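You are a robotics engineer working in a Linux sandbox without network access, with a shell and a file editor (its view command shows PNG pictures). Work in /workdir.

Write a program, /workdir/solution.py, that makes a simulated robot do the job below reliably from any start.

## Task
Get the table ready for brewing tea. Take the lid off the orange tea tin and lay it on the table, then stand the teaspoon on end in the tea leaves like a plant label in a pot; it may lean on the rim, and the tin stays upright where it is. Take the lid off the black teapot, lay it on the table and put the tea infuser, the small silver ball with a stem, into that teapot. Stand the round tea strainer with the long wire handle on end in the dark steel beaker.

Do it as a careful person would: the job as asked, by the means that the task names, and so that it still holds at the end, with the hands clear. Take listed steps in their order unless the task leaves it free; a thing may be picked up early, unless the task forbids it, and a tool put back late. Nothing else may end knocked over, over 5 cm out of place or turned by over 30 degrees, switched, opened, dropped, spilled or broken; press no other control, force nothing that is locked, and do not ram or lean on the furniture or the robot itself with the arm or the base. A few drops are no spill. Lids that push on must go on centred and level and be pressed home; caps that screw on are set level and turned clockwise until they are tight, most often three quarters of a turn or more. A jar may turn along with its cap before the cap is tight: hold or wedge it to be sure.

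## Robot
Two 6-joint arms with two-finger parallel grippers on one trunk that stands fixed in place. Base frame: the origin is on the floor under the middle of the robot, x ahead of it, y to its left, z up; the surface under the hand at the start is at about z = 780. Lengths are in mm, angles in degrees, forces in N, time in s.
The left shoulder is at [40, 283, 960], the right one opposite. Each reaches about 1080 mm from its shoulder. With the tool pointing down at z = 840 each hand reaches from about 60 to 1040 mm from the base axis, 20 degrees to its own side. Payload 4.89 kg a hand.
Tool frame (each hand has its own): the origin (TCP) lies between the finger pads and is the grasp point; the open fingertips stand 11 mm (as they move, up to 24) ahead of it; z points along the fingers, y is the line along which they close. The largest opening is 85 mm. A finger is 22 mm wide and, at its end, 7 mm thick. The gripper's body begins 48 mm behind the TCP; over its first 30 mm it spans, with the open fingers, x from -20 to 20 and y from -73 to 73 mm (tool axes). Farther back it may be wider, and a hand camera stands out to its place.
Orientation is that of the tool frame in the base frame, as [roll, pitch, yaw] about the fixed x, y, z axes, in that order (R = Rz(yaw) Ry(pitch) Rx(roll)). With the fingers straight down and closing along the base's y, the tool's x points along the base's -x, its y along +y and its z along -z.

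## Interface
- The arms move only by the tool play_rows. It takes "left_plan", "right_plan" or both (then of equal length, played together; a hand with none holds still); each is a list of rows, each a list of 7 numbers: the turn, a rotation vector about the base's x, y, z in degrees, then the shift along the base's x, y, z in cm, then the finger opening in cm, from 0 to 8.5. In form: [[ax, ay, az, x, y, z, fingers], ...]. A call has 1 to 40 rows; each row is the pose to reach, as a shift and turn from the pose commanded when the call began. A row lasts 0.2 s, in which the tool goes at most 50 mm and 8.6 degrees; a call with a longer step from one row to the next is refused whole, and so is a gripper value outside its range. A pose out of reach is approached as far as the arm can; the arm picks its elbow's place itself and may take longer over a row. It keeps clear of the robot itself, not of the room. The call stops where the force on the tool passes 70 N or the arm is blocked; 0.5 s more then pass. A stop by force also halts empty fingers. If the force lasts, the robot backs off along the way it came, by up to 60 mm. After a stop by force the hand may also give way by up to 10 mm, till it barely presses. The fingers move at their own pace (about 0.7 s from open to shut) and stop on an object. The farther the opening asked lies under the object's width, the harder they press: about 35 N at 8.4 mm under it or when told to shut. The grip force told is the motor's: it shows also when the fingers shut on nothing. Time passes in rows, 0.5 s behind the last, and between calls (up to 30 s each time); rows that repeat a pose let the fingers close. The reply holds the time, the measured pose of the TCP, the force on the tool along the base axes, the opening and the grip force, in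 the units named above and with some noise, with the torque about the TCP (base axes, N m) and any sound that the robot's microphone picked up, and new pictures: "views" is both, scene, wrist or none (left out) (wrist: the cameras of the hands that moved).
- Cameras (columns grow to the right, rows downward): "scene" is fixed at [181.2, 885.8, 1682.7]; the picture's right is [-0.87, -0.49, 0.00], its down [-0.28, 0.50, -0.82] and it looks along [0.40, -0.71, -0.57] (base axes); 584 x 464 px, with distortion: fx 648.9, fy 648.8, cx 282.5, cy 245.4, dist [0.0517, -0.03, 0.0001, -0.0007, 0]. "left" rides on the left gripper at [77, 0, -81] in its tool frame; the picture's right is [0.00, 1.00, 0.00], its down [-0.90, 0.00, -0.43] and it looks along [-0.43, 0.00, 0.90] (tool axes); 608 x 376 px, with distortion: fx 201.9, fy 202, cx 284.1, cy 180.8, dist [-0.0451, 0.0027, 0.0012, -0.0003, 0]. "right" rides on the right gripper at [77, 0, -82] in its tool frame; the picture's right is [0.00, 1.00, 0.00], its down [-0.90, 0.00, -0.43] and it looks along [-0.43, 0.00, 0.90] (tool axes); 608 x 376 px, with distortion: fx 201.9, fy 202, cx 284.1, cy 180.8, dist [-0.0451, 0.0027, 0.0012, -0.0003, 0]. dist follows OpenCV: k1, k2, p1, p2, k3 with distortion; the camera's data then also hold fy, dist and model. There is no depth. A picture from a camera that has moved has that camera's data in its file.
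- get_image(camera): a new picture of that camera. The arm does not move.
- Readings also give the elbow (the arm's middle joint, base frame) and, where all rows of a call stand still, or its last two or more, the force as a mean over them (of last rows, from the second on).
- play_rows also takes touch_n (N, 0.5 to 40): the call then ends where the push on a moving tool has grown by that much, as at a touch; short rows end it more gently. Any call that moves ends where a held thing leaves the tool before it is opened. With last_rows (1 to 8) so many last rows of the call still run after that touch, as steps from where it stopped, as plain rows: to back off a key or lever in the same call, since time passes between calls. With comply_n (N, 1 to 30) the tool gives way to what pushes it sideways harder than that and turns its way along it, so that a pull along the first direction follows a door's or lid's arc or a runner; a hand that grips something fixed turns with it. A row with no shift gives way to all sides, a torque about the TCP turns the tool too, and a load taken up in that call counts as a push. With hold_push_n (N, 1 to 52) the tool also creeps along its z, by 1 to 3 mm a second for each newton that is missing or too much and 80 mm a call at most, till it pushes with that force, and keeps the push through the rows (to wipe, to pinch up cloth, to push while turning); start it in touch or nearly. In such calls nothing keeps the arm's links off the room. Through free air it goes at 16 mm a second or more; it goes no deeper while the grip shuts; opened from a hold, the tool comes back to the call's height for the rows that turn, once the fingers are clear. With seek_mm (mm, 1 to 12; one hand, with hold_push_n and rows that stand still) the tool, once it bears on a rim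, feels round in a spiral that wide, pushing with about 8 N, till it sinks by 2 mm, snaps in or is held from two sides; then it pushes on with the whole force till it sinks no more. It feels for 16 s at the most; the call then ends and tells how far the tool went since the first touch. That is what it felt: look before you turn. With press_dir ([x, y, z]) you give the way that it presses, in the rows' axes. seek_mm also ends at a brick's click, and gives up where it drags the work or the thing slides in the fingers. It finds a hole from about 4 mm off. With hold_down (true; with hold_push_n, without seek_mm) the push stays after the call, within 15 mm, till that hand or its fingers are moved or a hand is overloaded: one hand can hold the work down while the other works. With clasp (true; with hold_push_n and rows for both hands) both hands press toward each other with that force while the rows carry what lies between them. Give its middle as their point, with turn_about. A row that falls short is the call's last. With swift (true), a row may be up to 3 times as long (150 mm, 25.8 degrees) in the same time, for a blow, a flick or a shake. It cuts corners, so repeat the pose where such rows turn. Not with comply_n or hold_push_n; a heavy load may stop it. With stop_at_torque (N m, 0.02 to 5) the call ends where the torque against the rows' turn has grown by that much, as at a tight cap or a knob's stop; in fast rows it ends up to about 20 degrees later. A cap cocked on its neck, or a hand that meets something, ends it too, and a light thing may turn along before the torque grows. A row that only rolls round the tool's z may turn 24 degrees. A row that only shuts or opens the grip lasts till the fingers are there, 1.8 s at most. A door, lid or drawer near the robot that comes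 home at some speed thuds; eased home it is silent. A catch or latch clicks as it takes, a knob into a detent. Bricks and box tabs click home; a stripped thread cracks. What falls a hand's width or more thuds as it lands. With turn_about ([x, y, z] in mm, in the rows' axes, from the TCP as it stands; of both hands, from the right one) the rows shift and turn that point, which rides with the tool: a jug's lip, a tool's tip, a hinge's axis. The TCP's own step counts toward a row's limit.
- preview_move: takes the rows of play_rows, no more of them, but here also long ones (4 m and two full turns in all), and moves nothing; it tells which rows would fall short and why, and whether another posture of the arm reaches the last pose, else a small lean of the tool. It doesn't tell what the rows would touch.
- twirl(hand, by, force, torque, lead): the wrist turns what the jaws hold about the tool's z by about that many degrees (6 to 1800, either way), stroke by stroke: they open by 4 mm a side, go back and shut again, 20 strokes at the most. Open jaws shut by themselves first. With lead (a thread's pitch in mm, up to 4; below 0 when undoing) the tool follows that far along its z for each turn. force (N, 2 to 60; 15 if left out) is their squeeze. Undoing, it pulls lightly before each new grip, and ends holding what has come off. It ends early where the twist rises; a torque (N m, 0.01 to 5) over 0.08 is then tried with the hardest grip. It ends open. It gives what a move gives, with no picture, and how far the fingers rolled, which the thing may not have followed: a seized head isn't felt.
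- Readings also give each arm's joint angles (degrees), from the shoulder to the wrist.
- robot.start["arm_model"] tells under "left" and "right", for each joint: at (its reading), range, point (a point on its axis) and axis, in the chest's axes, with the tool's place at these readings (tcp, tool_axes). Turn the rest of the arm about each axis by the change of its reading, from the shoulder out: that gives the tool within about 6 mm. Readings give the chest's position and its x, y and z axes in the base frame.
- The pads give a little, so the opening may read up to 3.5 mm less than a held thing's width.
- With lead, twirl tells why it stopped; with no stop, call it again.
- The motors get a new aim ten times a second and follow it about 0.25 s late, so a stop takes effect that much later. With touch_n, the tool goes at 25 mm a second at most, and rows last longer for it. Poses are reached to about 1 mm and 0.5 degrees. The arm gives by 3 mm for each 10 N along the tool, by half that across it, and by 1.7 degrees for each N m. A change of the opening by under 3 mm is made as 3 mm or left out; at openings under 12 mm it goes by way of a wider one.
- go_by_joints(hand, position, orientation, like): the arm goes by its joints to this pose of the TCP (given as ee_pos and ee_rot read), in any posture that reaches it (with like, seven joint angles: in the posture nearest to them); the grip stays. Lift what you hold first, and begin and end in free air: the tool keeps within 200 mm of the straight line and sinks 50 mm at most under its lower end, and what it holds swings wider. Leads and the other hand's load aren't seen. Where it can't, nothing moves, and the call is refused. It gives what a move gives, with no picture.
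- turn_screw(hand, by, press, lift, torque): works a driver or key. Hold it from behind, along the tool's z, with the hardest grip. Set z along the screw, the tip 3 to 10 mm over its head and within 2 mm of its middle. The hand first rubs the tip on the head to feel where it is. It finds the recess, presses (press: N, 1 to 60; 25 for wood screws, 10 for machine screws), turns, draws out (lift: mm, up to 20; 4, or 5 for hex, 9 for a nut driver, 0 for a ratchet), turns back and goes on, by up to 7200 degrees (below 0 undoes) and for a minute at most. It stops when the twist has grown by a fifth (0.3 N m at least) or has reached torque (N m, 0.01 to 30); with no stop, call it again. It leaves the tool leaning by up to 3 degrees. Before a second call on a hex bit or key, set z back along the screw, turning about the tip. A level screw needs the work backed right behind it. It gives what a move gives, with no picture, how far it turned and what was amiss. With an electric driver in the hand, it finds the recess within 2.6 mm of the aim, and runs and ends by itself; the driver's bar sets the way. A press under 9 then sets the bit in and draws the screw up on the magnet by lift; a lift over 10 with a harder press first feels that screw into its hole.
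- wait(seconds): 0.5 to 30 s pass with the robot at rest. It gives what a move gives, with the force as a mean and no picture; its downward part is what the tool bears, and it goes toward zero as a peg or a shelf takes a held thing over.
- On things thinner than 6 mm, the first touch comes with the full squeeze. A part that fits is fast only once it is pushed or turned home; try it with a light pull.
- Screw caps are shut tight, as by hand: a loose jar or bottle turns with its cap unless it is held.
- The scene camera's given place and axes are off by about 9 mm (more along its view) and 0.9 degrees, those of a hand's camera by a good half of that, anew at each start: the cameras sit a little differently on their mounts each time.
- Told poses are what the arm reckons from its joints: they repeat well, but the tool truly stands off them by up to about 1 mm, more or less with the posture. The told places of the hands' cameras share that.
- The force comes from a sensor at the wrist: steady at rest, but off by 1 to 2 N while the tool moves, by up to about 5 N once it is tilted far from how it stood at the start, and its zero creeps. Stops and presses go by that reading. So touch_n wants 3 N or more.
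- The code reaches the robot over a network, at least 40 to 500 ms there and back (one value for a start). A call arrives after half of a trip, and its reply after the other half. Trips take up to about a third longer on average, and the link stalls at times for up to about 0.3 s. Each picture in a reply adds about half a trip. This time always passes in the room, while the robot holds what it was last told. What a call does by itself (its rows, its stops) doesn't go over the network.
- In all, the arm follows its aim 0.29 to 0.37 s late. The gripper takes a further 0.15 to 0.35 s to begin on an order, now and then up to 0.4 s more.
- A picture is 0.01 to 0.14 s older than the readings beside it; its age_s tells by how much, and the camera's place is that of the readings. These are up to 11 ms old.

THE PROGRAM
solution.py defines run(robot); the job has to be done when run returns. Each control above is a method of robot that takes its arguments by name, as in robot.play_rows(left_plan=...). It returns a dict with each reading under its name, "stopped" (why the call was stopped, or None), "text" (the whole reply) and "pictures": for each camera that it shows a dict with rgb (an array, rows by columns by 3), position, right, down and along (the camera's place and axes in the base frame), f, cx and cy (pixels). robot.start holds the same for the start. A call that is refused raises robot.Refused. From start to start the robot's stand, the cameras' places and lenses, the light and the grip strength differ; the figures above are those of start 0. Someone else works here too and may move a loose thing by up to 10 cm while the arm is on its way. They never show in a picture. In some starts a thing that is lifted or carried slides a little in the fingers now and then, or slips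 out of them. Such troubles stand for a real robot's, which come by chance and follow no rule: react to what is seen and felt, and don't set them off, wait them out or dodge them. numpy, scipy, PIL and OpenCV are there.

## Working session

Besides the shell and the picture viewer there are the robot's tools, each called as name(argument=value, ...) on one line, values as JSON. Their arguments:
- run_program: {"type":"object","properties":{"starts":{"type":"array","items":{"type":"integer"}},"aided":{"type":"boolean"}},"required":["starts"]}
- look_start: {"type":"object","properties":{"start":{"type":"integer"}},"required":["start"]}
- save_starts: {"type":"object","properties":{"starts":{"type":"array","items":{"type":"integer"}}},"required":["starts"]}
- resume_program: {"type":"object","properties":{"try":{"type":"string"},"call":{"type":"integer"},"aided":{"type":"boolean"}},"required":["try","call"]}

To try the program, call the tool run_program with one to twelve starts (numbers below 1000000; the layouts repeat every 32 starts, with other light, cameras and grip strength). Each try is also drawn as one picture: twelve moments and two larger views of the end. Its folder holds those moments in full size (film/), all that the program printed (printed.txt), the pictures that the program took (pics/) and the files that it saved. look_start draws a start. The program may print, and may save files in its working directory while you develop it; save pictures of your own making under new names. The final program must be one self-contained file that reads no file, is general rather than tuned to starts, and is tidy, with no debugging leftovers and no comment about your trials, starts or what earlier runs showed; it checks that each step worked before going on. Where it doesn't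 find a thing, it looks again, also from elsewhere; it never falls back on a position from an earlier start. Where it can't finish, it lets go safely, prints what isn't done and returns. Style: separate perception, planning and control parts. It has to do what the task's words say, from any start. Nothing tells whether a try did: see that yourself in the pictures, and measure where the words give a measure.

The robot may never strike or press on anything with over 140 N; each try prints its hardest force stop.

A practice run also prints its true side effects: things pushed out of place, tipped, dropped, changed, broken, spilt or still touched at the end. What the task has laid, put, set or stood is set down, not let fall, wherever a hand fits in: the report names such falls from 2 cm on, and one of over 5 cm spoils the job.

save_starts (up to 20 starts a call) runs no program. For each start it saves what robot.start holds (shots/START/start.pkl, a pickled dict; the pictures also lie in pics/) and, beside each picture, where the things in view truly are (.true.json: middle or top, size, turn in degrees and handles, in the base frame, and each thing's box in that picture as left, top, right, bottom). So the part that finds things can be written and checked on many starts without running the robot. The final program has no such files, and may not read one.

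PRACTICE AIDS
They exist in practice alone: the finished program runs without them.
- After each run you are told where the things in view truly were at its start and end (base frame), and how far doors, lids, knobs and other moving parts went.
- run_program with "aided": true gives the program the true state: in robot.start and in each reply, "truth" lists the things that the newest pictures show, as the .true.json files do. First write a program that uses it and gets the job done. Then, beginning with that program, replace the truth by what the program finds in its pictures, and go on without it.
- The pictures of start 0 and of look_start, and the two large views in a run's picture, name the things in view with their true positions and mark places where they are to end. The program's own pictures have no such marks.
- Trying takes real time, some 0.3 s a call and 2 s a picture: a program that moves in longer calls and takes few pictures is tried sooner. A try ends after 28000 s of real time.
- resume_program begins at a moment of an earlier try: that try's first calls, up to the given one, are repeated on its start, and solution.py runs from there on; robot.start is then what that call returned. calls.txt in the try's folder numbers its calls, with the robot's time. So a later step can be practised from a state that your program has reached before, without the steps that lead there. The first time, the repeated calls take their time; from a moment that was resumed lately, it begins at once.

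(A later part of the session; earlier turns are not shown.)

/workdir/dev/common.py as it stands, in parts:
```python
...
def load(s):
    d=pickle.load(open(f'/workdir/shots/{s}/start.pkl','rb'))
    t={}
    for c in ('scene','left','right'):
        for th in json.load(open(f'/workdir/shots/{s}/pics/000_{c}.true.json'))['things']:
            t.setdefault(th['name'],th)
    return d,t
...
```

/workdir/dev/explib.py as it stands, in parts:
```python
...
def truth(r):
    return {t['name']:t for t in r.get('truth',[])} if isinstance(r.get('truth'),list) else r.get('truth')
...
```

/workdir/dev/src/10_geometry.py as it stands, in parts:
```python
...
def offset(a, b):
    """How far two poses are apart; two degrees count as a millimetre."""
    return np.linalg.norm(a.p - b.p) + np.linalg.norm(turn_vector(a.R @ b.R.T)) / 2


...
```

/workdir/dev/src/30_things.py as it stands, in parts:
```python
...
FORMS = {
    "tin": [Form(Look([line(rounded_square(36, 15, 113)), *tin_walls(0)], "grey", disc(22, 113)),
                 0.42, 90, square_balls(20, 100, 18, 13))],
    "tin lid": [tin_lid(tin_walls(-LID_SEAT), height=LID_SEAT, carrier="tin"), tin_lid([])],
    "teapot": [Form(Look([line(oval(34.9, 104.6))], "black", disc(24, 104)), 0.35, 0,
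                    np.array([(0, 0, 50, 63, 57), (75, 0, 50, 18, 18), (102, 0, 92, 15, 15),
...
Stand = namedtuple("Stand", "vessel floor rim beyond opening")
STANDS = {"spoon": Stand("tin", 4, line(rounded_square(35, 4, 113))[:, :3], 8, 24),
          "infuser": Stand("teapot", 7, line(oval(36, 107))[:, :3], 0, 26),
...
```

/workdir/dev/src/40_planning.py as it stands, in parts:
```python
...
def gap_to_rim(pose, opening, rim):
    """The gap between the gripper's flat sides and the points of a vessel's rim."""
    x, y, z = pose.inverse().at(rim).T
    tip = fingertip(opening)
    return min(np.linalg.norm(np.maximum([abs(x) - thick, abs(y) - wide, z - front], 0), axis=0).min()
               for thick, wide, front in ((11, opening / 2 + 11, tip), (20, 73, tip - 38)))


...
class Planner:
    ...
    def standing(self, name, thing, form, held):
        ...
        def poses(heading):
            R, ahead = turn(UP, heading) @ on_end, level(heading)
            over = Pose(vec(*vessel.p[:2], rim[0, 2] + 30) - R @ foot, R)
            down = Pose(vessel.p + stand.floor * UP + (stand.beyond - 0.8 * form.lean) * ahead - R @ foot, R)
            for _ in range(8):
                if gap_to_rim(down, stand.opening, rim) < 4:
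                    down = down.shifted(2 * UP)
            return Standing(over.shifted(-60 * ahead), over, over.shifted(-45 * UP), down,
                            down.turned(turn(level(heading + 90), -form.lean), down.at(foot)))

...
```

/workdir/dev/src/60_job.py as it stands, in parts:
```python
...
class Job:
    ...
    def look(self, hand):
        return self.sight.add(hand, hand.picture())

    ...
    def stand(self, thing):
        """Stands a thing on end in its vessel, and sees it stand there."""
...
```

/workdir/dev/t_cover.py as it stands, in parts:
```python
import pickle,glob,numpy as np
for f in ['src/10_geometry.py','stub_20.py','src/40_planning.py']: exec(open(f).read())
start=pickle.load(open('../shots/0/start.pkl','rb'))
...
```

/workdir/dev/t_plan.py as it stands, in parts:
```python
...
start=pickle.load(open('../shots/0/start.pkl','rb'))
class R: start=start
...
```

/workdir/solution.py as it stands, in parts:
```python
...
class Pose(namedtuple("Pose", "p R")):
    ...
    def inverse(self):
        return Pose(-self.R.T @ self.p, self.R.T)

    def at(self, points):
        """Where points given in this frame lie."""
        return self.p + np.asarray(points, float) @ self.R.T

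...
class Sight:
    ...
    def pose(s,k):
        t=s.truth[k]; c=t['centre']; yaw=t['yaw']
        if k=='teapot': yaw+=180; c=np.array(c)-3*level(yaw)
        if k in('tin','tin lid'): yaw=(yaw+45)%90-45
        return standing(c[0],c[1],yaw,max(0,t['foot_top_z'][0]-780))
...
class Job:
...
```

```bash
cd /workdir/dev && python - <<'E'
p='src/40_planning.py'; s=open(p).read()
s=s.replace("if gap_to_rim(down, stand.opening, rim) < 4:","if gap_to_rim(down, stand.opening, rim) < 7:").replace("for _ in range(8):\n                if gap_to_rim","for _ in range(9):\n                if gap_to_rim")
open(p,'w').write(s)
p='src/30_things.py'; s=open(p).read()
s=s.replace("113))[:, :3], 8, 24)","113))[:, :3], 12, 24)")
open(p,'w').write(s)
E
python t_plan.py | grep -E "spoon|infuser" | head -2
cat > wrap.py <<'E'


# ---------------- development wrapper (not part of the final program) ----------------
import builtins, pickle, sys, time, random, traceback
LOG = open('log.txt', 'w')
def log(*a): builtins.print(*a, file=LOG, flush=True)
def print(*a): log('PRINT', *a); builtins.print(*a)
np.set_printoptions(suppress=True, precision=1, linewidth=220)
TRUE = {"tin":"tea tin","tin lid":"lid","spoon":"teaspoon","strainer":"tea strainer","beaker":"steel beaker","teapot":"dark teapot","teapot lid":"teapot lid","infuser":"tea infuser"}
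class Dev: truth = {}; n = 0; job = None; t = 0; drops = {}
def stack(): return '/'.join(f.name for f in traceback.extract_stack() if f.name in ('survey','hunt','open_tin','take','grip','lay','set_down','let_go','enter','stand','clear','rest','has_fallen_in','withdraw','open_teapot','go','feel','fingers','move'))
def absorb(reply):
    Dev.t = reply.get('time_s', Dev.t); new = []
    for t in reply.get('truth') or []:
        for k, n in TRUE.items():
            if t['name'] == n and 'centre' in t:
                old = Dev.truth.get(k); Dev.truth[k] = t; new.append(k)
                held = Dev.job and [h for h in Dev.job.hands.values() if h.load and h.load.thing == k]
                if old and not held and np.linalg.norm(np.array(old['centre']) - t['centre']) > 2.5:
                    log(f'   TRUTH {k} {old["centre"]} -> {t["centre"]} yaw {old["yaw"]} -> {t["yaw"]} tilt {t["tilt"]} z {t["foot_top_z"]}')
    return new
class Proxy:
    def __init__(s, r): s.r, s.start, s.Refused = r, r.start, r.Refused; absorb(r.start)
    def wait(s, **k): return s.r.wait(**k)
    def get_image(s, camera):
        r = s.r.get_image(camera=camera); s.seen = absorb(r); return r
    def play_rows(s, **k):
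        name = 'left' if 'left_plan' in k else 'right'; h = Dev.job.hands[name]; rows = k[name + '_plan']; forced = None
        if h.load and h.load.thing in Dev.drops and h.asked == 0:
            left = Dev.drops[h.load.thing]
            if left < len(rows):
                del Dev.drops[h.load.thing]; n = max(1, left); k[name + '_plan'] = rows[:n]
                s.r.play_rows(**k); s.r.play_rows(**{name + '_plan': [[0] * 6 + [min(8.5, h.opening / 10 + 1.3)]] * 4}, views='none')
                k = {name + '_plan': [[0] * 7] * 4, 'views': 'none'}; forced = 'the held thing left the tool'; log('INJECTED DROP', h.load.thing)
            else: Dev.drops[h.load.thing] -= len(rows)
        r = dict(s.r.play_rows(**k)); Dev.t = r['time_s']; r['stopped'] = forced or r['stopped']
        e = np.array(r[name + '_ee_pos']) - h.aim.p - 10 * np.array(rows[-1][3:6])
        log(f"{Dev.t:6.1f} {name[0]} {stack()} n{len(rows)} at {np.array(r[name + '_ee_pos'])} e {e} w {r[name + '_width']} F {np.array(r[name + '_ft_force'])} {'STOP ' + r['stopped'] if r['stopped'] else ''}")
        return r
_add, _note, _search, _find, _stands, _stays, _cal, _bare = Sight.add, Sight.note, Sight._nearby, Sight.find, Sight.stands, Sight.stays, calibrate, Sight.is_bare
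CENTRE = {'spoon': (-47, 0, 7), 'strainer': (-45.5, 0, 24), 'infuser': (0, 0, 55), 'tin lid': (0, 0, 9), 'teapot lid': (0, 0, 18), 'tin': (0, 0, 56), 'beaker': (0, 0, 52), 'teapot': (3, 0, 53)}
def add(s, hand, picture):
    v = _add(s, hand, picture); p = dict(picture)
    p.update(tag=stack(), hand=hand.name, truth=dict(Dev.truth), mount=s.mounts.get(hand.name), holding=hand.load and hand.load.thing,
             places={k: (FORMS[k].index(f) if False else [g is f for g in FORMS[k]].index(True), q.p, q.R) for k, (f, q) in s.places.items()},
             tool={n: (x.pose.p, x.pose.R, x.opening, x.joints) for n, x in Dev.job.hands.items()})
    p['png'] = cv2.imencode('.png', np.asarray(p.pop('rgb')))[1].tobytes(); pickle.dump(p, open(f'd{Dev.n:03d}.pkl', 'wb'))
    log(f"{Dev.t:6.1f} PIC {Dev.n} {hand.name} {p['tag']}"); Dev.n += 1
    if hand.load and hand.load.thing in Dev.truth and hand.load.thing in getattr(Dev.proxy, 'seen', []):
        k = hand.load.thing; t = Dev.truth[k]
        log('   INHAND', k, hand.pose.inverse().at(t['centre']) - hand.load.held.at(CENTRE[k]), 'tilt', t['tilt'])
    return v
def note(s, thing, form, pose):
    _note(s, thing, form, pose); t = Dev.truth.get(thing); i = [g is form for g in FORMS[thing]].index(True)
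    e = '' if not t else f"err {pose.at(CENTRE[thing] if (thing, i) != ('infuser', 1) else (-37.5, 0, 22)) - t['centre']} yaw {t['yaw']}"
    log(f'   note {thing}[{i}] {pose.p} yaw {pose.yaw:.1f} {e}')
def nearby(s, thing, view):
    m = _search(s, thing, view); log(f'   nearby {thing} fit {m.fit:.2f} off {offset(m.pose, s.places[thing].pose):.1f}'); return m
def find(s, thing, views, around, reach, forms=None):
    t = time.process_time(); ok = _find(s, thing, views, around, reach, forms); f = ''
    if ok: form, q = s.places[thing]; f = round(float(form.look.fit(views, q.p[None], q.R[None])[0]), 2)
    log(f'   find {thing} {ok} {f} reach {reach} cpu {time.process_time() - t:.1f}'); return ok
def stands(s, thing, form, pose, views, *a):
    ok = _stands(s, thing, form, pose, views, *a); f = ''
    if ok: q = s.places[thing].pose; f = round(float(form.top.fit(views, q.p[None], q.R[None])[0]), 2)
    log('   stands', thing, ok, f, Dev.truth.get(thing)); return ok
def calibrate(views):
    e, n = _cal(views); log('   calibrate', e.round(2).tolist(), n); return e, n
def is_bare(s, spot, radius):
    b = _bare(s, spot, radius); log('   bare', spot, b); return b
Sight.add, Sight.note, Sight._nearby, Sight.find, Sight.stands, Sight.is_bare = add, note, nearby, find, stands, is_bare
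_init = Job.__init__
def init(s, robot): Dev.job = s; _init(s, robot)
Job.__init__ = init
_run = run
def run(robot):
    Dev.proxy = Proxy(robot); rng = random.Random(float(robot.start['left_ee_pos'][0]))
    Dev.drops = {k: rng.randint(3, n) for k, n in DROPS.items()}
    try: _run(Dev.proxy)
    except Exception: log(traceback.format_exc()); raise
    for k, t in Dev.truth.items(): log('END', t)
E
cat > build.sh <<'E'
#!/bin/bash
# build.sh final | dev ['{drops}']
cd /workdir/dev
cat src/*.py > /workdir/solution.py
if [ "$1" = dev ]; then cat wrap.py >> /workdir/solution.py; echo "DROPS = ${2:-{\}}" >> /workdir/solution.py; fi
python -m pyflakes /workdir/solution.py 2>/dev/null; python -c "import ast;ast.parse(open('/workdir/solution.py').read())"; tail -1 /workdir/solution.py; wc -l /workdir/solution.py
E
chmod +x build.sh; ./build.sh dev
```

```text
   spoon left [710. 129. 807.] head -90 z[ 0.    0.54 -0.84] room 55 [870. 153. 911.] head -18 z[ 0.81 -0.27 -0.52] foot [891. 146. 790.] rimgap 8.1 0.02
   infuser right [ 650. -150.  896.] head 0 z[ 0.  0. -1.] room 124 [ 830. -150.  903.] head 19 z[ 0.  0. -1.] foot [ 830. -150.  787.] rimgap 9.6 0.02
DROPS = {}
1541 /workdir/solution.py
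```

run_program(starts=[18,20,21,23], aided=true)

```text
start 18: the program crashed; ended at 4 s after 3 calls; force stops 0; side effects: none; picture: runs/013_start18/film.png
truly, at the start (base frame, mm): tea strainer middle [580.0, 20.0, 804.0], turned 0.0 degrees; beaker top [750.0, 300.0, 784.0], turned -90.0 degrees; tea tin middle [830.0, 150.0, 836.0], turned -90.0 degrees; teaspoon middle [660.0, 180.0, 787.0], turned 90.0 degrees; teapot lid middle [780.0, -150.0, 896.0], turned -90.0 degrees; tea infuser middle [600.0, -150.0, 835.0], turned -90.0 degrees; steel beaker middle [750.0, 300.0, 833.0], turned -90.0 degrees; dark teapot middle [780.0, -147.0, 833.0], turned -90.0 degrees; lid middle [830.0, 150.0, 887.0], turned -90.0 degrees
truly, at the end (base frame, mm): tea strainer middle [580.0, 20.0, 804.0], turned 0.0 degrees; beaker top [750.0, 300.0, 784.0], turned -90.0 degrees; tea tin middle [830.0, 150.0, 836.0], turned -90.0 degrees; teaspoon middle [660.0, 180.0, 787.0], turned 90.0 degrees; tea tin top [830.0, 150.0, 784.0], turned -90.0 degrees; teapot lid middle [780.0, -150.0, 896.0], turned -90.0 degrees; tea infuser middle [600.0, -150.0, 835.0], turned -90.0 degrees; dark teapot middle [780.0, -147.0, 833.0], turned -90.0 degrees; steel beaker middle [750.0, 300.0, 833.0], turned -90.0 degrees
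Traceback (most recent call last):
  File "solution.py", line 1538, in run
    try: _run(Dev.proxy)
         ~~~~^^^^^^^^^^^
  File "solution.py", line 1451, in run
    ready, undone = job.attempt(job.survey), []
                    ~~~~~~~~~~~^^^^^^^^^^^^
  File "solution.py", line 1425, in attempt
    step(*things)
    ~~~~^^^^^^^^^
  File "solution.py", line 1213, in survey
    views[name].append(self.look(hand))
                       ~~~~~~~~~^^^^^^
  File "solution.py", line 1197, in look
    return self.sight.add(hand, hand.picture())
                                ~~~~~~~~~~~~^^
  File "solution.py", line 1155, in picture
    self._read(reply)
    ~~~~~~~~~~^^^^^^^
  File "solution.py", line 1101, in _read
    self.pose = Pose(np.array(reply[f"{name}_ee_pos"], float),
                              ~~~~~^^^^^^^^^^^^^^^^^^
KeyError: 'right_ee_pos'

start 20: the program crashed; ended at 3 s after 3 calls; force stops 0; side effects: none; picture: runs/013_start20/film.png
truly, at the start (base frame, mm): tea strainer middle [580.0, 20.0, 804.0], turned 0.0 degrees; beaker top [750.0, 300.0, 784.0], turned -90.0 degrees; tea tin middle [830.0, 150.0, 836.0], turned -90.0 degrees; teaspoon middle [660.0, 180.0, 787.0], turned 90.0 degrees; tea tin top [830.0, 150.0, 784.0], turned -90.0 degrees; teapot lid middle [780.0, -150.0, 896.0], turned -90.0 degrees; slab table guest end top [870.0, 0.0, 780.0], turned -90.0 degrees; tea infuser middle [600.0, -150.0, 835.0], turned -90.0 degrees; dark teapot middle [780.0, -147.0, 833.0], turned -90.0 degrees; steel beaker middle [750.0, 300.0, 833.0], turned -90.0 degrees; lid middle [830.0, 150.0, 887.0], turned -90.0 degrees
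truly, at the end (base frame, mm): tea strainer middle [580.0, 20.0, 804.0], turned 0.0 degrees; beaker top [750.0, 300.0, 784.0], turned -90.0 degrees; tea tin middle [830.0, 150.0, 836.0], turned -90.0 degrees; teaspoon middle [660.0, 180.0, 787.0], turned 90.0 degrees; tea tin top [830.0, 150.0, 784.0], turned -90.0 degrees; teapot lid middle [780.0, -150.0, 896.0], turned -90.0 degrees; slab table guest end top [870.0, 0.0, 780.0], turned -90.0 degrees; tea infuser middle [600.0, -150.0, 835.0], turned -90.0 degrees; dark teapot middle [780.0, -147.0, 833.0], turned -90.0 degrees; steel beaker middle [750.0, 300.0, 833.0], turned -90.0 degrees
Traceback (most recent call last):
  File "solution.py", line 1538, in run
    try: _run(Dev.proxy)
         ~~~~^^^^^^^^^^^
  File "solution.py", line 1451, in run
    ready, undone = job.attempt(job.survey), []
                    ~~~~~~~~~~~^^^^^^^^^^^^
  File "solution.py", line 1425, in attempt
    step(*things)
    ~~~~^^^^^^^^^
  File "solution.py", line 1213, in survey
    views[name].append(self.look(hand))
                       ~~~~~~~~~^^^^^^
  File "solution.py", line 1197, in look
    return self.sight.add(hand, hand.picture())
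                                ~~~~~~~~~~~~^^
  File "solution.py", line 1155, in picture
    self._read(reply)
    ~~~~~~~~~~^^^^^^^
  File "solution.py", line 1101, in _read
    self.pose = Pose(np.array(reply[f"{name}_ee_pos"], float),
                              ~~~~~^^^^^^^^^^^^^^^^^^
KeyError: 'right_ee_pos'

start 21: the program crashed; ended at 4 s after 3 calls; force stops 0; side effects: none; picture: runs/013_start21/film.png
truly, at the start (base frame, mm): tea strainer middle [580.0, 20.0, 804.0], turned 0.0 degrees; beaker top [750.0, 300.0, 784.0], turned -90.0 degrees; tea tin middle [830.0, 150.0, 836.0], turned -90.0 degrees; teaspoon middle [660.0, 180.0, 787.0], turned 90.0 degrees; tea tin top [830.0, 150.0, 784.0], turned -90.0 degrees; teapot lid middle [780.0, -150.0, 896.0], turned -90.0 degrees; tea infuser middle [600.0, -150.0, 835.0], turned -90.0 degrees; dark teapot middle [780.0, -147.0, 833.0], turned -90.0 degrees; steel beaker middle [750.0, 300.0, 833.0], turned -90.0 degrees
truly, at the end (base frame, mm): tea strainer middle [580.0, 20.0, 804.0], turned 0.0 degrees; beaker top [750.0, 300.0, 784.0], turned -90.0 degrees; tea tin middle [830.0, 150.0, 836.0], turned -90.0 degrees; teaspoon middle [660.0, 180.0, 787.0], turned 90.0 degrees; tea tin top [830.0, 150.0, 784.0], turned -90.0 degrees; teapot lid middle [780.0, -150.0, 896.0], turned -90.0 degrees; tea infuser middle [600.0, -150.0, 835.0], turned -90.0 degrees; dark teapot middle [780.0, -147.0, 833.0], turned -90.0 degrees; steel beaker middle [750.0, 300.0, 833.0], turned -90.0 degrees
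Traceback (most recent call last):
  File "solution.py", line 1538, in run
    try: _run(Dev.proxy)
         ~~~~^^^^^^^^^^^
  File "solution.py", line 1451, in run
    ready, undone = job.attempt(job.survey), []
                    ~~~~~~~~~~~^^^^^^^^^^^^
  File "solution.py", line 1425, in attempt
    step(*things)
    ~~~~^^^^^^^^^
  File "solution.py", line 1213, in survey
    views[name].append(self.look(hand))
                       ~~~~~~~~~^^^^^^
  File "solution.py", line 1197, in look
    return self.sight.add(hand, hand.picture())
                                ~~~~~~~~~~~~^^
  File "solution.py", line 1155, in picture
    self._read(reply)
    ~~~~~~~~~~^^^^^^^
  File "solution.py", line 1101, in _read
    self.pose = Pose(np.array(reply[f"{name}_ee_pos"], float),
                              ~~~~~^^^^^^^^^^^^^^^^^^
KeyError: 'right_ee_pos'

start 23: the program crashed; ended at 4 s after 3 calls; force stops 0; side effects: none; picture: runs/013_start23/film.png
truly, at the start (base frame, mm): tea strainer middle [580.0, 20.0, 804.0], turned 0.0 degrees; beaker top [750.0, 300.0, 784.0], turned -90.0 degrees; tea tin middle [830.0, 150.0, 836.0], turned -90.0 degrees; teaspoon middle [660.0, 180.0, 787.0], turned 90.0 degrees; tea tin top [830.0, 150.0, 784.0], turned -90.0 degrees; teapot lid middle [780.0, -150.0, 896.0], turned -90.0 degrees; slab table guest end top [870.0, 0.0, 780.0], turned -90.0 degrees; tea infuser middle [600.0, -150.0, 835.0], turned -90.0 degrees; dark teapot middle [780.0, -147.0, 833.0], turned -90.0 degrees
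truly, at the end (base frame, mm): tea strainer middle [580.0, 20.0, 804.0], turned 0.0 degrees; beaker top [750.0, 300.0, 784.0], turned -90.0 degrees; tea tin middle [830.0, 150.0, 836.0], turned -90.0 degrees; teaspoon middle [660.0, 180.0, 787.0], turned 90.0 degrees; tea tin top [830.0, 150.0, 784.0], turned -90.0 degrees; teapot lid middle [780.0, -150.0, 896.0], turned -90.0 degrees; slab table guest end top [870.0, 0.0, 780.0], turned -90.0 degrees; tea infuser middle [600.0, -150.0, 835.0], turned -90.0 degrees; dark teapot middle [780.0, -147.0, 833.0], turned -90.0 degrees; steel beaker middle [750.0, 300.0, 833.0], turned -90.0 degrees
Traceback (most recent call last):
  File "solution.py", line 1538, in run
    try: _run(Dev.proxy)
         ~~~~^^^^^^^^^^^
  File "solution.py", line 1451, in run
    ready, undone = job.attempt(job.survey), []
                    ~~~~~~~~~~~^^^^^^^^^^^^
  File "solution.py", line 1425, in attempt
    step(*things)
    ~~~~^^^^^^^^^
  File "solution.py", line 1213, in survey
    views[name].append(self.look(hand))
                       ~~~~~~~~~^^^^^^
  File "solution.py", line 1197, in look
    return self.sight.add(hand, hand.picture())
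                                ~~~~~~~~~~~~^^
  File "solution.py", line 1155, in picture
    self._read(reply)
    ~~~~~~~~~~^^^^^^^
  File "solution.py", line 1101, in _read
    self.pose = Pose(np.array(reply[f"{name}_ee_pos"], float),
                              ~~~~~^^^^^^^^^^^^^^^^^^
KeyError: 'right_ee_pos'
```

```bash
cd /workdir/dev && cat build.sh && cat src/50_control.py && cat src/60_job.py
```

```text
#!/bin/bash
# build.sh final | dev ['{drops}']
cd /workdir/dev
cat src/*.py > /workdir/solution.py
if [ "$1" = dev ]; then cat wrap.py >> /workdir/solution.py; echo "DROPS = ${2:-{\}}" >> /workdir/solution.py; fi
python -m pyflakes /workdir/solution.py 2>/dev/null; python -c "import ast;ast.parse(open('/workdir/solution.py').read())"; tail -1 /workdir/solution.py; wc -l /workdir/solution.py


# =============================================================================
# Control
# =============================================================================

Load = namedtuple("Load", "thing form held taken_at")
Load.__doc__ = """A held thing, its form, its pose in the tool frame and the tool pose that took it."""


class Hand:
    """Plays rows on one arm and keeps its readings."""

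    def __init__(self, robot, name):
        self.robot, self.name = robot, name
        self._read(robot.start)
        self.aim = self.pose                  # the pose last commanded
        self.asked = min(self.opening, 85.0)  # the opening last commanded
        self.load = None
        self.release = None                   # among the things: the opening with which to leave them

    def _read(self, reply):
        name = self.name
        self.pose = Pose(np.array(reply[f"{name}_ee_pos"], float),
                         Rotation.from_euler("xyz", reply[f"{name}_ee_rot"], degrees=True).as_matrix())
        self.joints = np.delete(np.array(reply[f"{name}_joint angles"], float), 2)
        self.opening = float(reply[f"{name}_width"])
        self.torque = np.array(reply[f"{name}_torque"], float)

    def _check_load(self, stopped):
        if self.load and ("left the tool" in (stopped or "")
                          or self.opening < GRASPS[self.load.thing].width - 5):
            raise Slip(f"the {self.load.thing} slipped out of the fingers")

    def _call(self, poses, **options):
        rows = [[*map(float, turn_vector(pose.R @ self.aim.R.T)),
                 *map(float, (pose.p - self.aim.p) / 10), self.asked / 10] for pose in poses]
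        try:
            reply = self.robot.play_rows(**{f"{self.name}_plan": rows}, views="none", **options)
        except self.robot.Refused as refusal:
            raise Trouble(f"a move of the {self.name} hand was refused: {refusal}")
        self._read(reply)
        missed = np.linalg.norm(self.pose.p - poses[-1].p)
        self.aim = self.pose if reply["stopped"] or missed > 1.5 else poses[-1]
        self._check_load(reply["stopped"])
        return reply["stopped"] or ("it fell short" if missed > 12 else None)

    def play(self, poses, **options):
        """Goes through poses a row apart; returns why it stopped, or None."""
        for first in range(0, len(poses), 21):
            rows = poses[first:first + 21]
            stopped = self._call(straight(self.aim, rows[0], 48, 8.4) + rows[1:] + rows[-1:], **options)
            if stopped:
                return stopped
        return None

    def follow(self, poses):
        """Goes through free air."""
        stopped = self.play(poses)
        if stopped:
            raise Trouble(f"the {self.name} hand stopped on its way: {stopped}")

    def move(self, goal, step=10.0):
        self.follow(straight(self.aim, goal, step, 4.0))

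    def feel(self, goal, step=4.0, force=3.0, about=None):
        """Goes slowly to a goal; returns whether something stopped it before."""
        return bool(self.play(straight(self.aim, goal, step, 2.0, about), touch_n=force))

    def fingers(self, opening):
        """Opens or shuts the fingers; returns the opening that they come to."""
        self.asked = float(opening)
        self._call([self.aim] * 3)
        return self.opening

    def picture(self):
        reply = self.robot.get_image(camera=self.name)
        self._read(reply)
        self.aim = self.pose
        self._check_load(None)
        return reply["pictures"][self.name]


# =============================================================================
# The job
# =============================================================================

TRIES = 5
AHEAD = standing(700, 0)      # the middle of what both hands reach
SURVEY = ((540, 200, 300, 0, 90), (760, 180, 250, 0, 85), (680, 200, 260, -90, 90), (640, 200, 250, 0, 60),
          (600, 330, 280, 45, 80), (700, 60, 280, -45, 90))   # left hand: x, y, height, heading, slope


class Job:
    """The steps of the job; each goes on from what is seen, so it can be tried again."""

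    def __init__(self, robot):
        self.robot = robot
        self.hands = {name: Hand(robot, name) for name in HANDS}
        self.sight = Sight()
        self.places = self.sight.places
        self.plan = Planner(robot.start, self.places, self.hands)
        self.lost = {}        # things that are not where they were, and where to begin to look

    # ----- moving and looking -----

    def go(self, hand, goal):
        hand.follow(self.plan.path(hand.name, goal))

    def rest(self, hand):
        if offset(hand.pose, resting(hand.name)) > 20:
            self.go(hand, resting(hand.name))

    def use(self, name):
        """A hand, with the other one out of its way."""
        self.rest(self.hands[other_hand(name)])
        return self.hands[name]

    def look(self, hand):
        return self.sight.add(hand, hand.picture())

    def look_at(self, point, distance, heading=0):
        name, pose = self.plan.view(point, distance, heading)
        hand = self.use(name)
        self.go(hand, pose)
        return self.look(hand)

    def survey(self):
        """Looks the table over, learns how the cameras sit, and finds the things."""
        views = {name: [self.sight.add(hand, self.robot.start["pictures"][name])]
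                 for name, hand in self.hands.items()}
        for name, side in (("right", -1), ("left", 1)):
            hand = self.use(name)
            for count, (x, y, height, heading, slope) in enumerate(SURVEY, 1):
                self.go(hand, Pose(vec(x, side * y, TABLE + height), aimed(side * heading, slope)))
                views[name].append(self.look(hand))
                if count >= 4:
                    self.sight.mounts[name], agreeing = calibrate(views[name])
                    if agreeing >= 80:
                        break
        views = views["left"][1:] + views["right"][1:]
        missing = [thing for thing in ("tin lid", "beaker", "strainer", "infuser", "teapot lid", "spoon")
                   if not self.sight.find(thing, views, AHEAD, 480, FORMS[thing][:1])]
        for thing in missing:
            self.hunt(thing, AHEAD, 520)

    def hunt(self, thing, around, radius):
        """Looks for a thing from ever farther round a pose; returns whether two views agree on it."""
        self.places.pop(thing, None)
        points = table_grid(around.p, 220 * (radius // 220), 220).reshape(-1, 3)
        for point in sorted(points, key=lambda point: np.linalg.norm(point - around.p)):
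            try:
                views = [self.look_at(point, 270)]
                if self.sight.find(thing, views, Pose(point, around.R), 170):
                    form, pose = self.places[thing]
                    views.append(self.look_at(pose.at(form.look.spots.mean(axis=0)), 190, heading=40))
                    del self.places[thing]
                    if self.sight.find(thing, views, pose, 60):
                        self.lost.pop(thing, None)
                        return True
            except NoRoom:
                self.places.pop(thing, None)
        return False

    def know(self, thing):
        """Makes sure that a thing's place is known."""
        if thing not in self.places and not self.hunt(thing, self.lost.get(thing, AHEAD), 520):
            raise GiveUp(f"the {thing} is nowhere to be seen")

    def track(self, thing, hand):
        """Measures a thing's place from where a hand is; returns how far it has moved."""
        moved = self.sight.follow(thing, self.look(hand))
        if moved == np.inf:
            self.lost[thing] = self.places[thing].pose
            raise Trouble(f"the {thing} is not where it was")
        return moved

    # ----- taking and letting go -----

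    def grip(self, hand, thing, grip):
        """Goes down from over a thing and shuts the fingers on it."""
        grasp = GRASPS[thing]
        hand.release = grasp.opening
        hand.feel((self.places[thing].pose @ grip).shifted(24 * UP), force=4)
        for _ in range(3):
            if self.track(thing, hand) > 8:
                break
            goal = self.places[thing].pose @ grip
            low = meets_table(goal, grasp.width)
            hand.feel(goal.shifted((hand.pose.p - goal.p) * UP))
            hand.feel(goal.shifted(-3 * low * UP), force=3 if low else 4)
            if hand.pose.p[2] > goal.p[2] + 3:
                hand.move(goal.shifted(24 * UP))
                continue
            if low:
                hand.move(hand.aim.shifted(1.2 * UP))
            if self.track(thing, hand) > 4:
                break
            if abs(hand.fingers(0) - grasp.width) > 3.5:
                raise Trouble(f"the fingers did not shut on the {thing} as they should")
            form, pose = self.places.pop(thing)
            hand.load = Load(thing, form, hand.pose.inverse() @ pose, hand.pose)
            return
        raise Trouble(f"the fingers did not get round the {thing}")

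    def take(self, thing):
        """Picks a thing up; returns the hand that holds it."""
        for _ in range(TRIES):
            self.know(thing)
            name, grip = self.plan.grip(thing)
            hand = self.use(name)
            hand.asked = GRASPS[thing].opening
            self.go(hand, (self.places[thing].pose @ grip).shifted(HOVER * UP))
            if self.track(thing, hand) <= 8:
                self.grip(hand, thing, grip)
                hand.move(hand.aim.shifted(HOVER * UP))
                return hand
        raise Trouble(f"the {thing} does not stay in one place")

    def let_go(self, hand):
        """Opens a hand and draws it back; returns the pose in which its load was left."""
        left, hand.load = hand.load and hand.pose @ hand.load.held, None
        hand.fingers(hand.release)
        hand.move(hand.aim.backed(60))
        hand.release = None
        return left

    def set_down(self, hand, pose):
        """Lowers a load at a tool pose until it is borne, and lets go; returns the load's pose."""
        self.go(hand, pose.shifted(35 * UP))
        if not hand.feel(pose.shifted(-8 * UP), force=4) or hand.pose.p[2] > pose.p[2] + 14:
            hand.move(pose.shifted(HOVER * UP))
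            raise Trouble(f"the {hand.load.thing} met no table where it was to lie")
        return self.let_go(hand)

    def clear(self):
        """After trouble: puts back what is held and takes the hands away, the upper one first."""
        for hand in sorted(self.hands.values(), key=lambda hand: -hand.pose.p[2]):
            if hand.load:
                thing, form, _, taken_at = hand.load
                hand.release = GRASPS[thing].opening
                self.sight.note(thing, form, self.set_down(hand, taken_at))
            elif hand.release:
                self.let_go(hand)
            if any(other.release for other in self.hands.values()):
                self.rest(hand)
        for thing in self.lost:
            self.places.pop(thing, None)

    # ----- the steps -----

    def lay(self, hand):
        """Lays the lid that a hand holds on the table, and sees it lie there."""
        thing = hand.load.thing
        left = self.set_down(hand, self.plan.laying(hand.name, self.sight.is_bare))
        self.sight.note(thing, FORMS[thing][-1], standing(*left.p[:2], left.yaw))
        self.track(thing, hand)

    def open_tin(self):
        """One hand holds the tin while the other pulls its lid off and lays it down."""
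        self.know("tin lid")
        if not self.places["tin lid"].form.carrier:
            return self.lay(self.take("tin lid"))
        (holding, hold), (pulling, pull) = self.plan.tin_grips()
        holder, puller = self.hands[holding], self.use(pulling)
        holder.asked = puller.asked = 85.0

        def watched():
            if self.track("tin lid", puller) > 6:
                raise Trouble("the tin has been moved")
            return self.places["tin lid"].pose

        self.go(puller, (self.places["tin lid"].pose @ pull).shifted(HOVER * UP))
        self.go(holder, (watched() @ hold).backed(TIN_APPROACH[0]))
        holder.release = 85
        for distance in TIN_APPROACH[1:]:
            if holder.feel((watched() @ hold).backed(distance), 5, force=5):
                raise Trouble("the hand met something on its way round the tin")
        watched()
        if abs(holder.fingers(0) - TIN_WIDTH) > 3.5:
            raise Trouble("the fingers did not shut on the tin as they should")
        watched()
        self.grip(puller, "tin lid", pull)
        puller.move(puller.aim.shifted(12 * UP), 2)
        puller.move(puller.aim.shifted((HOVER - 12) * UP))
        self.lay(puller)
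        self.rest(puller)
        self.let_go(holder)

    def open_teapot(self):
        self.lay(self.take("teapot lid"))

    def enter(self, hand):
        """Brings a load's foot into its vessel's mouth; returns the poses for the rest of the way."""
        thing, form, held, _ = hand.load
        vessel = STANDS[thing].vessel
        for _ in range(TRIES):
            self.know(vessel)
            self.go(self.use(hand.name), self.plan.standing(hand.name, thing, form, held)[1].before)
            moved = self.sight.follow(vessel, self.look(hand))
            if moved == np.inf:
                self.lost[vessel] = self.places.pop(vessel).pose
            elif moved <= 8:
                way = self.plan.standing(hand.name, thing, form, held)[1]
                hand.release = STANDS[thing].opening
                hand.move(way.over, 20)
                if not hand.feel(way.inside, 5) and self.sight.stays(vessel, self.look(hand)):
                    return way
                hand.move(way.over)
        raise Trouble(f"the {thing} did not find its way into the {vessel}")

    def has_fallen_in(self, thing):
        """Whether a thing that is lost from view stands in its vessel."""
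        stand, form = STANDS[thing], FORMS[thing][0]
        vessel = self.places[stand.vessel].pose
        views = [self.look_at(vessel.p + 120 * UP, 190, heading) for heading in (-40, 40)]
        R = Rotation.align_vectors([UP], [unit(form.head - form.foot)])[0].as_matrix()
        return self.sight.stands(thing, form, Pose(vessel.p + stand.floor * UP - R @ form.foot, R), views, 25)

    def stand(self, thing):
        """Stands a thing on end in its vessel, and sees it stand there."""
        vessel = STANDS[thing].vessel
        self.know(vessel)
        if thing in self.lost and not self.hunt(thing, self.lost[thing], 220) and self.has_fallen_in(thing):
            del self.lost[thing]
            return
        hand = self.take(thing)
        form, foot = hand.load.form, hand.load.held.at(hand.load.form.foot)
        way = self.enter(hand)
        on_floor = way.down.at(foot)[2] < TABLE + STANDS[thing].floor + 1
        hand.feel(way.down.shifted(-3 * on_floor * UP))
        if hand.pose.p[2] > way.down.p[2] + 14:
            hand.move(way.over)
            raise Trouble(f"the {thing} does not go down into the {vessel}")
        if form.lean:
            hand.feel(way.leant.shifted(hand.pose.p - way.down.p + 0.7 * UP), about=foot)
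        left = self.let_go(hand)
        if not self.sight.stands(thing, form, left, [self.look(hand)]):
            self.lost[thing] = left
            raise Trouble(f"the {thing} is not seen standing in the {vessel}")

    def attempt(self, step, *things):
        """Tries a step until it has worked; returns whether it has."""
        for _ in range(TRIES):
            try:
                try:
                    self.clear()
                    step(*things)
                    return True
                except Slip:
                    for hand in self.hands.values():
                        if hand.load:
                            self.lost[hand.load.thing], hand.load = hand.pose @ hand.load.held, None
                    self.robot.wait(seconds=2)
                    raise
            except Trouble as trouble:
                print(f"Trouble: {trouble}.")
                if isinstance(trouble, GiveUp):
                    break
        return False

    def withdraw(self):
        for hand in sorted(self.hands.values(), key=lambda hand: -hand.pose.p[2]):
            self.rest(hand)


def run(robot):
    job = Job(robot)
    chains = ((("take the lid off the tin", job.open_tin),
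               ("stand the teaspoon in the tin", job.stand, "spoon")),
              (("take the lid off the teapot", job.open_teapot),
               ("put the infuser into the teapot", job.stand, "infuser")),
              (("stand the strainer in the beaker", job.stand, "strainer"),))
    ready, undone = job.attempt(job.survey), []
    for chain in chains:
        possible = ready
        for words, *step in chain:
            possible = possible and job.attempt(*step)
            if not possible:
                undone.append(words)
    job.attempt(job.withdraw)
    print(f"Not done: {'; '.join(undone)}." if undone else "The table is ready for brewing tea.")
```

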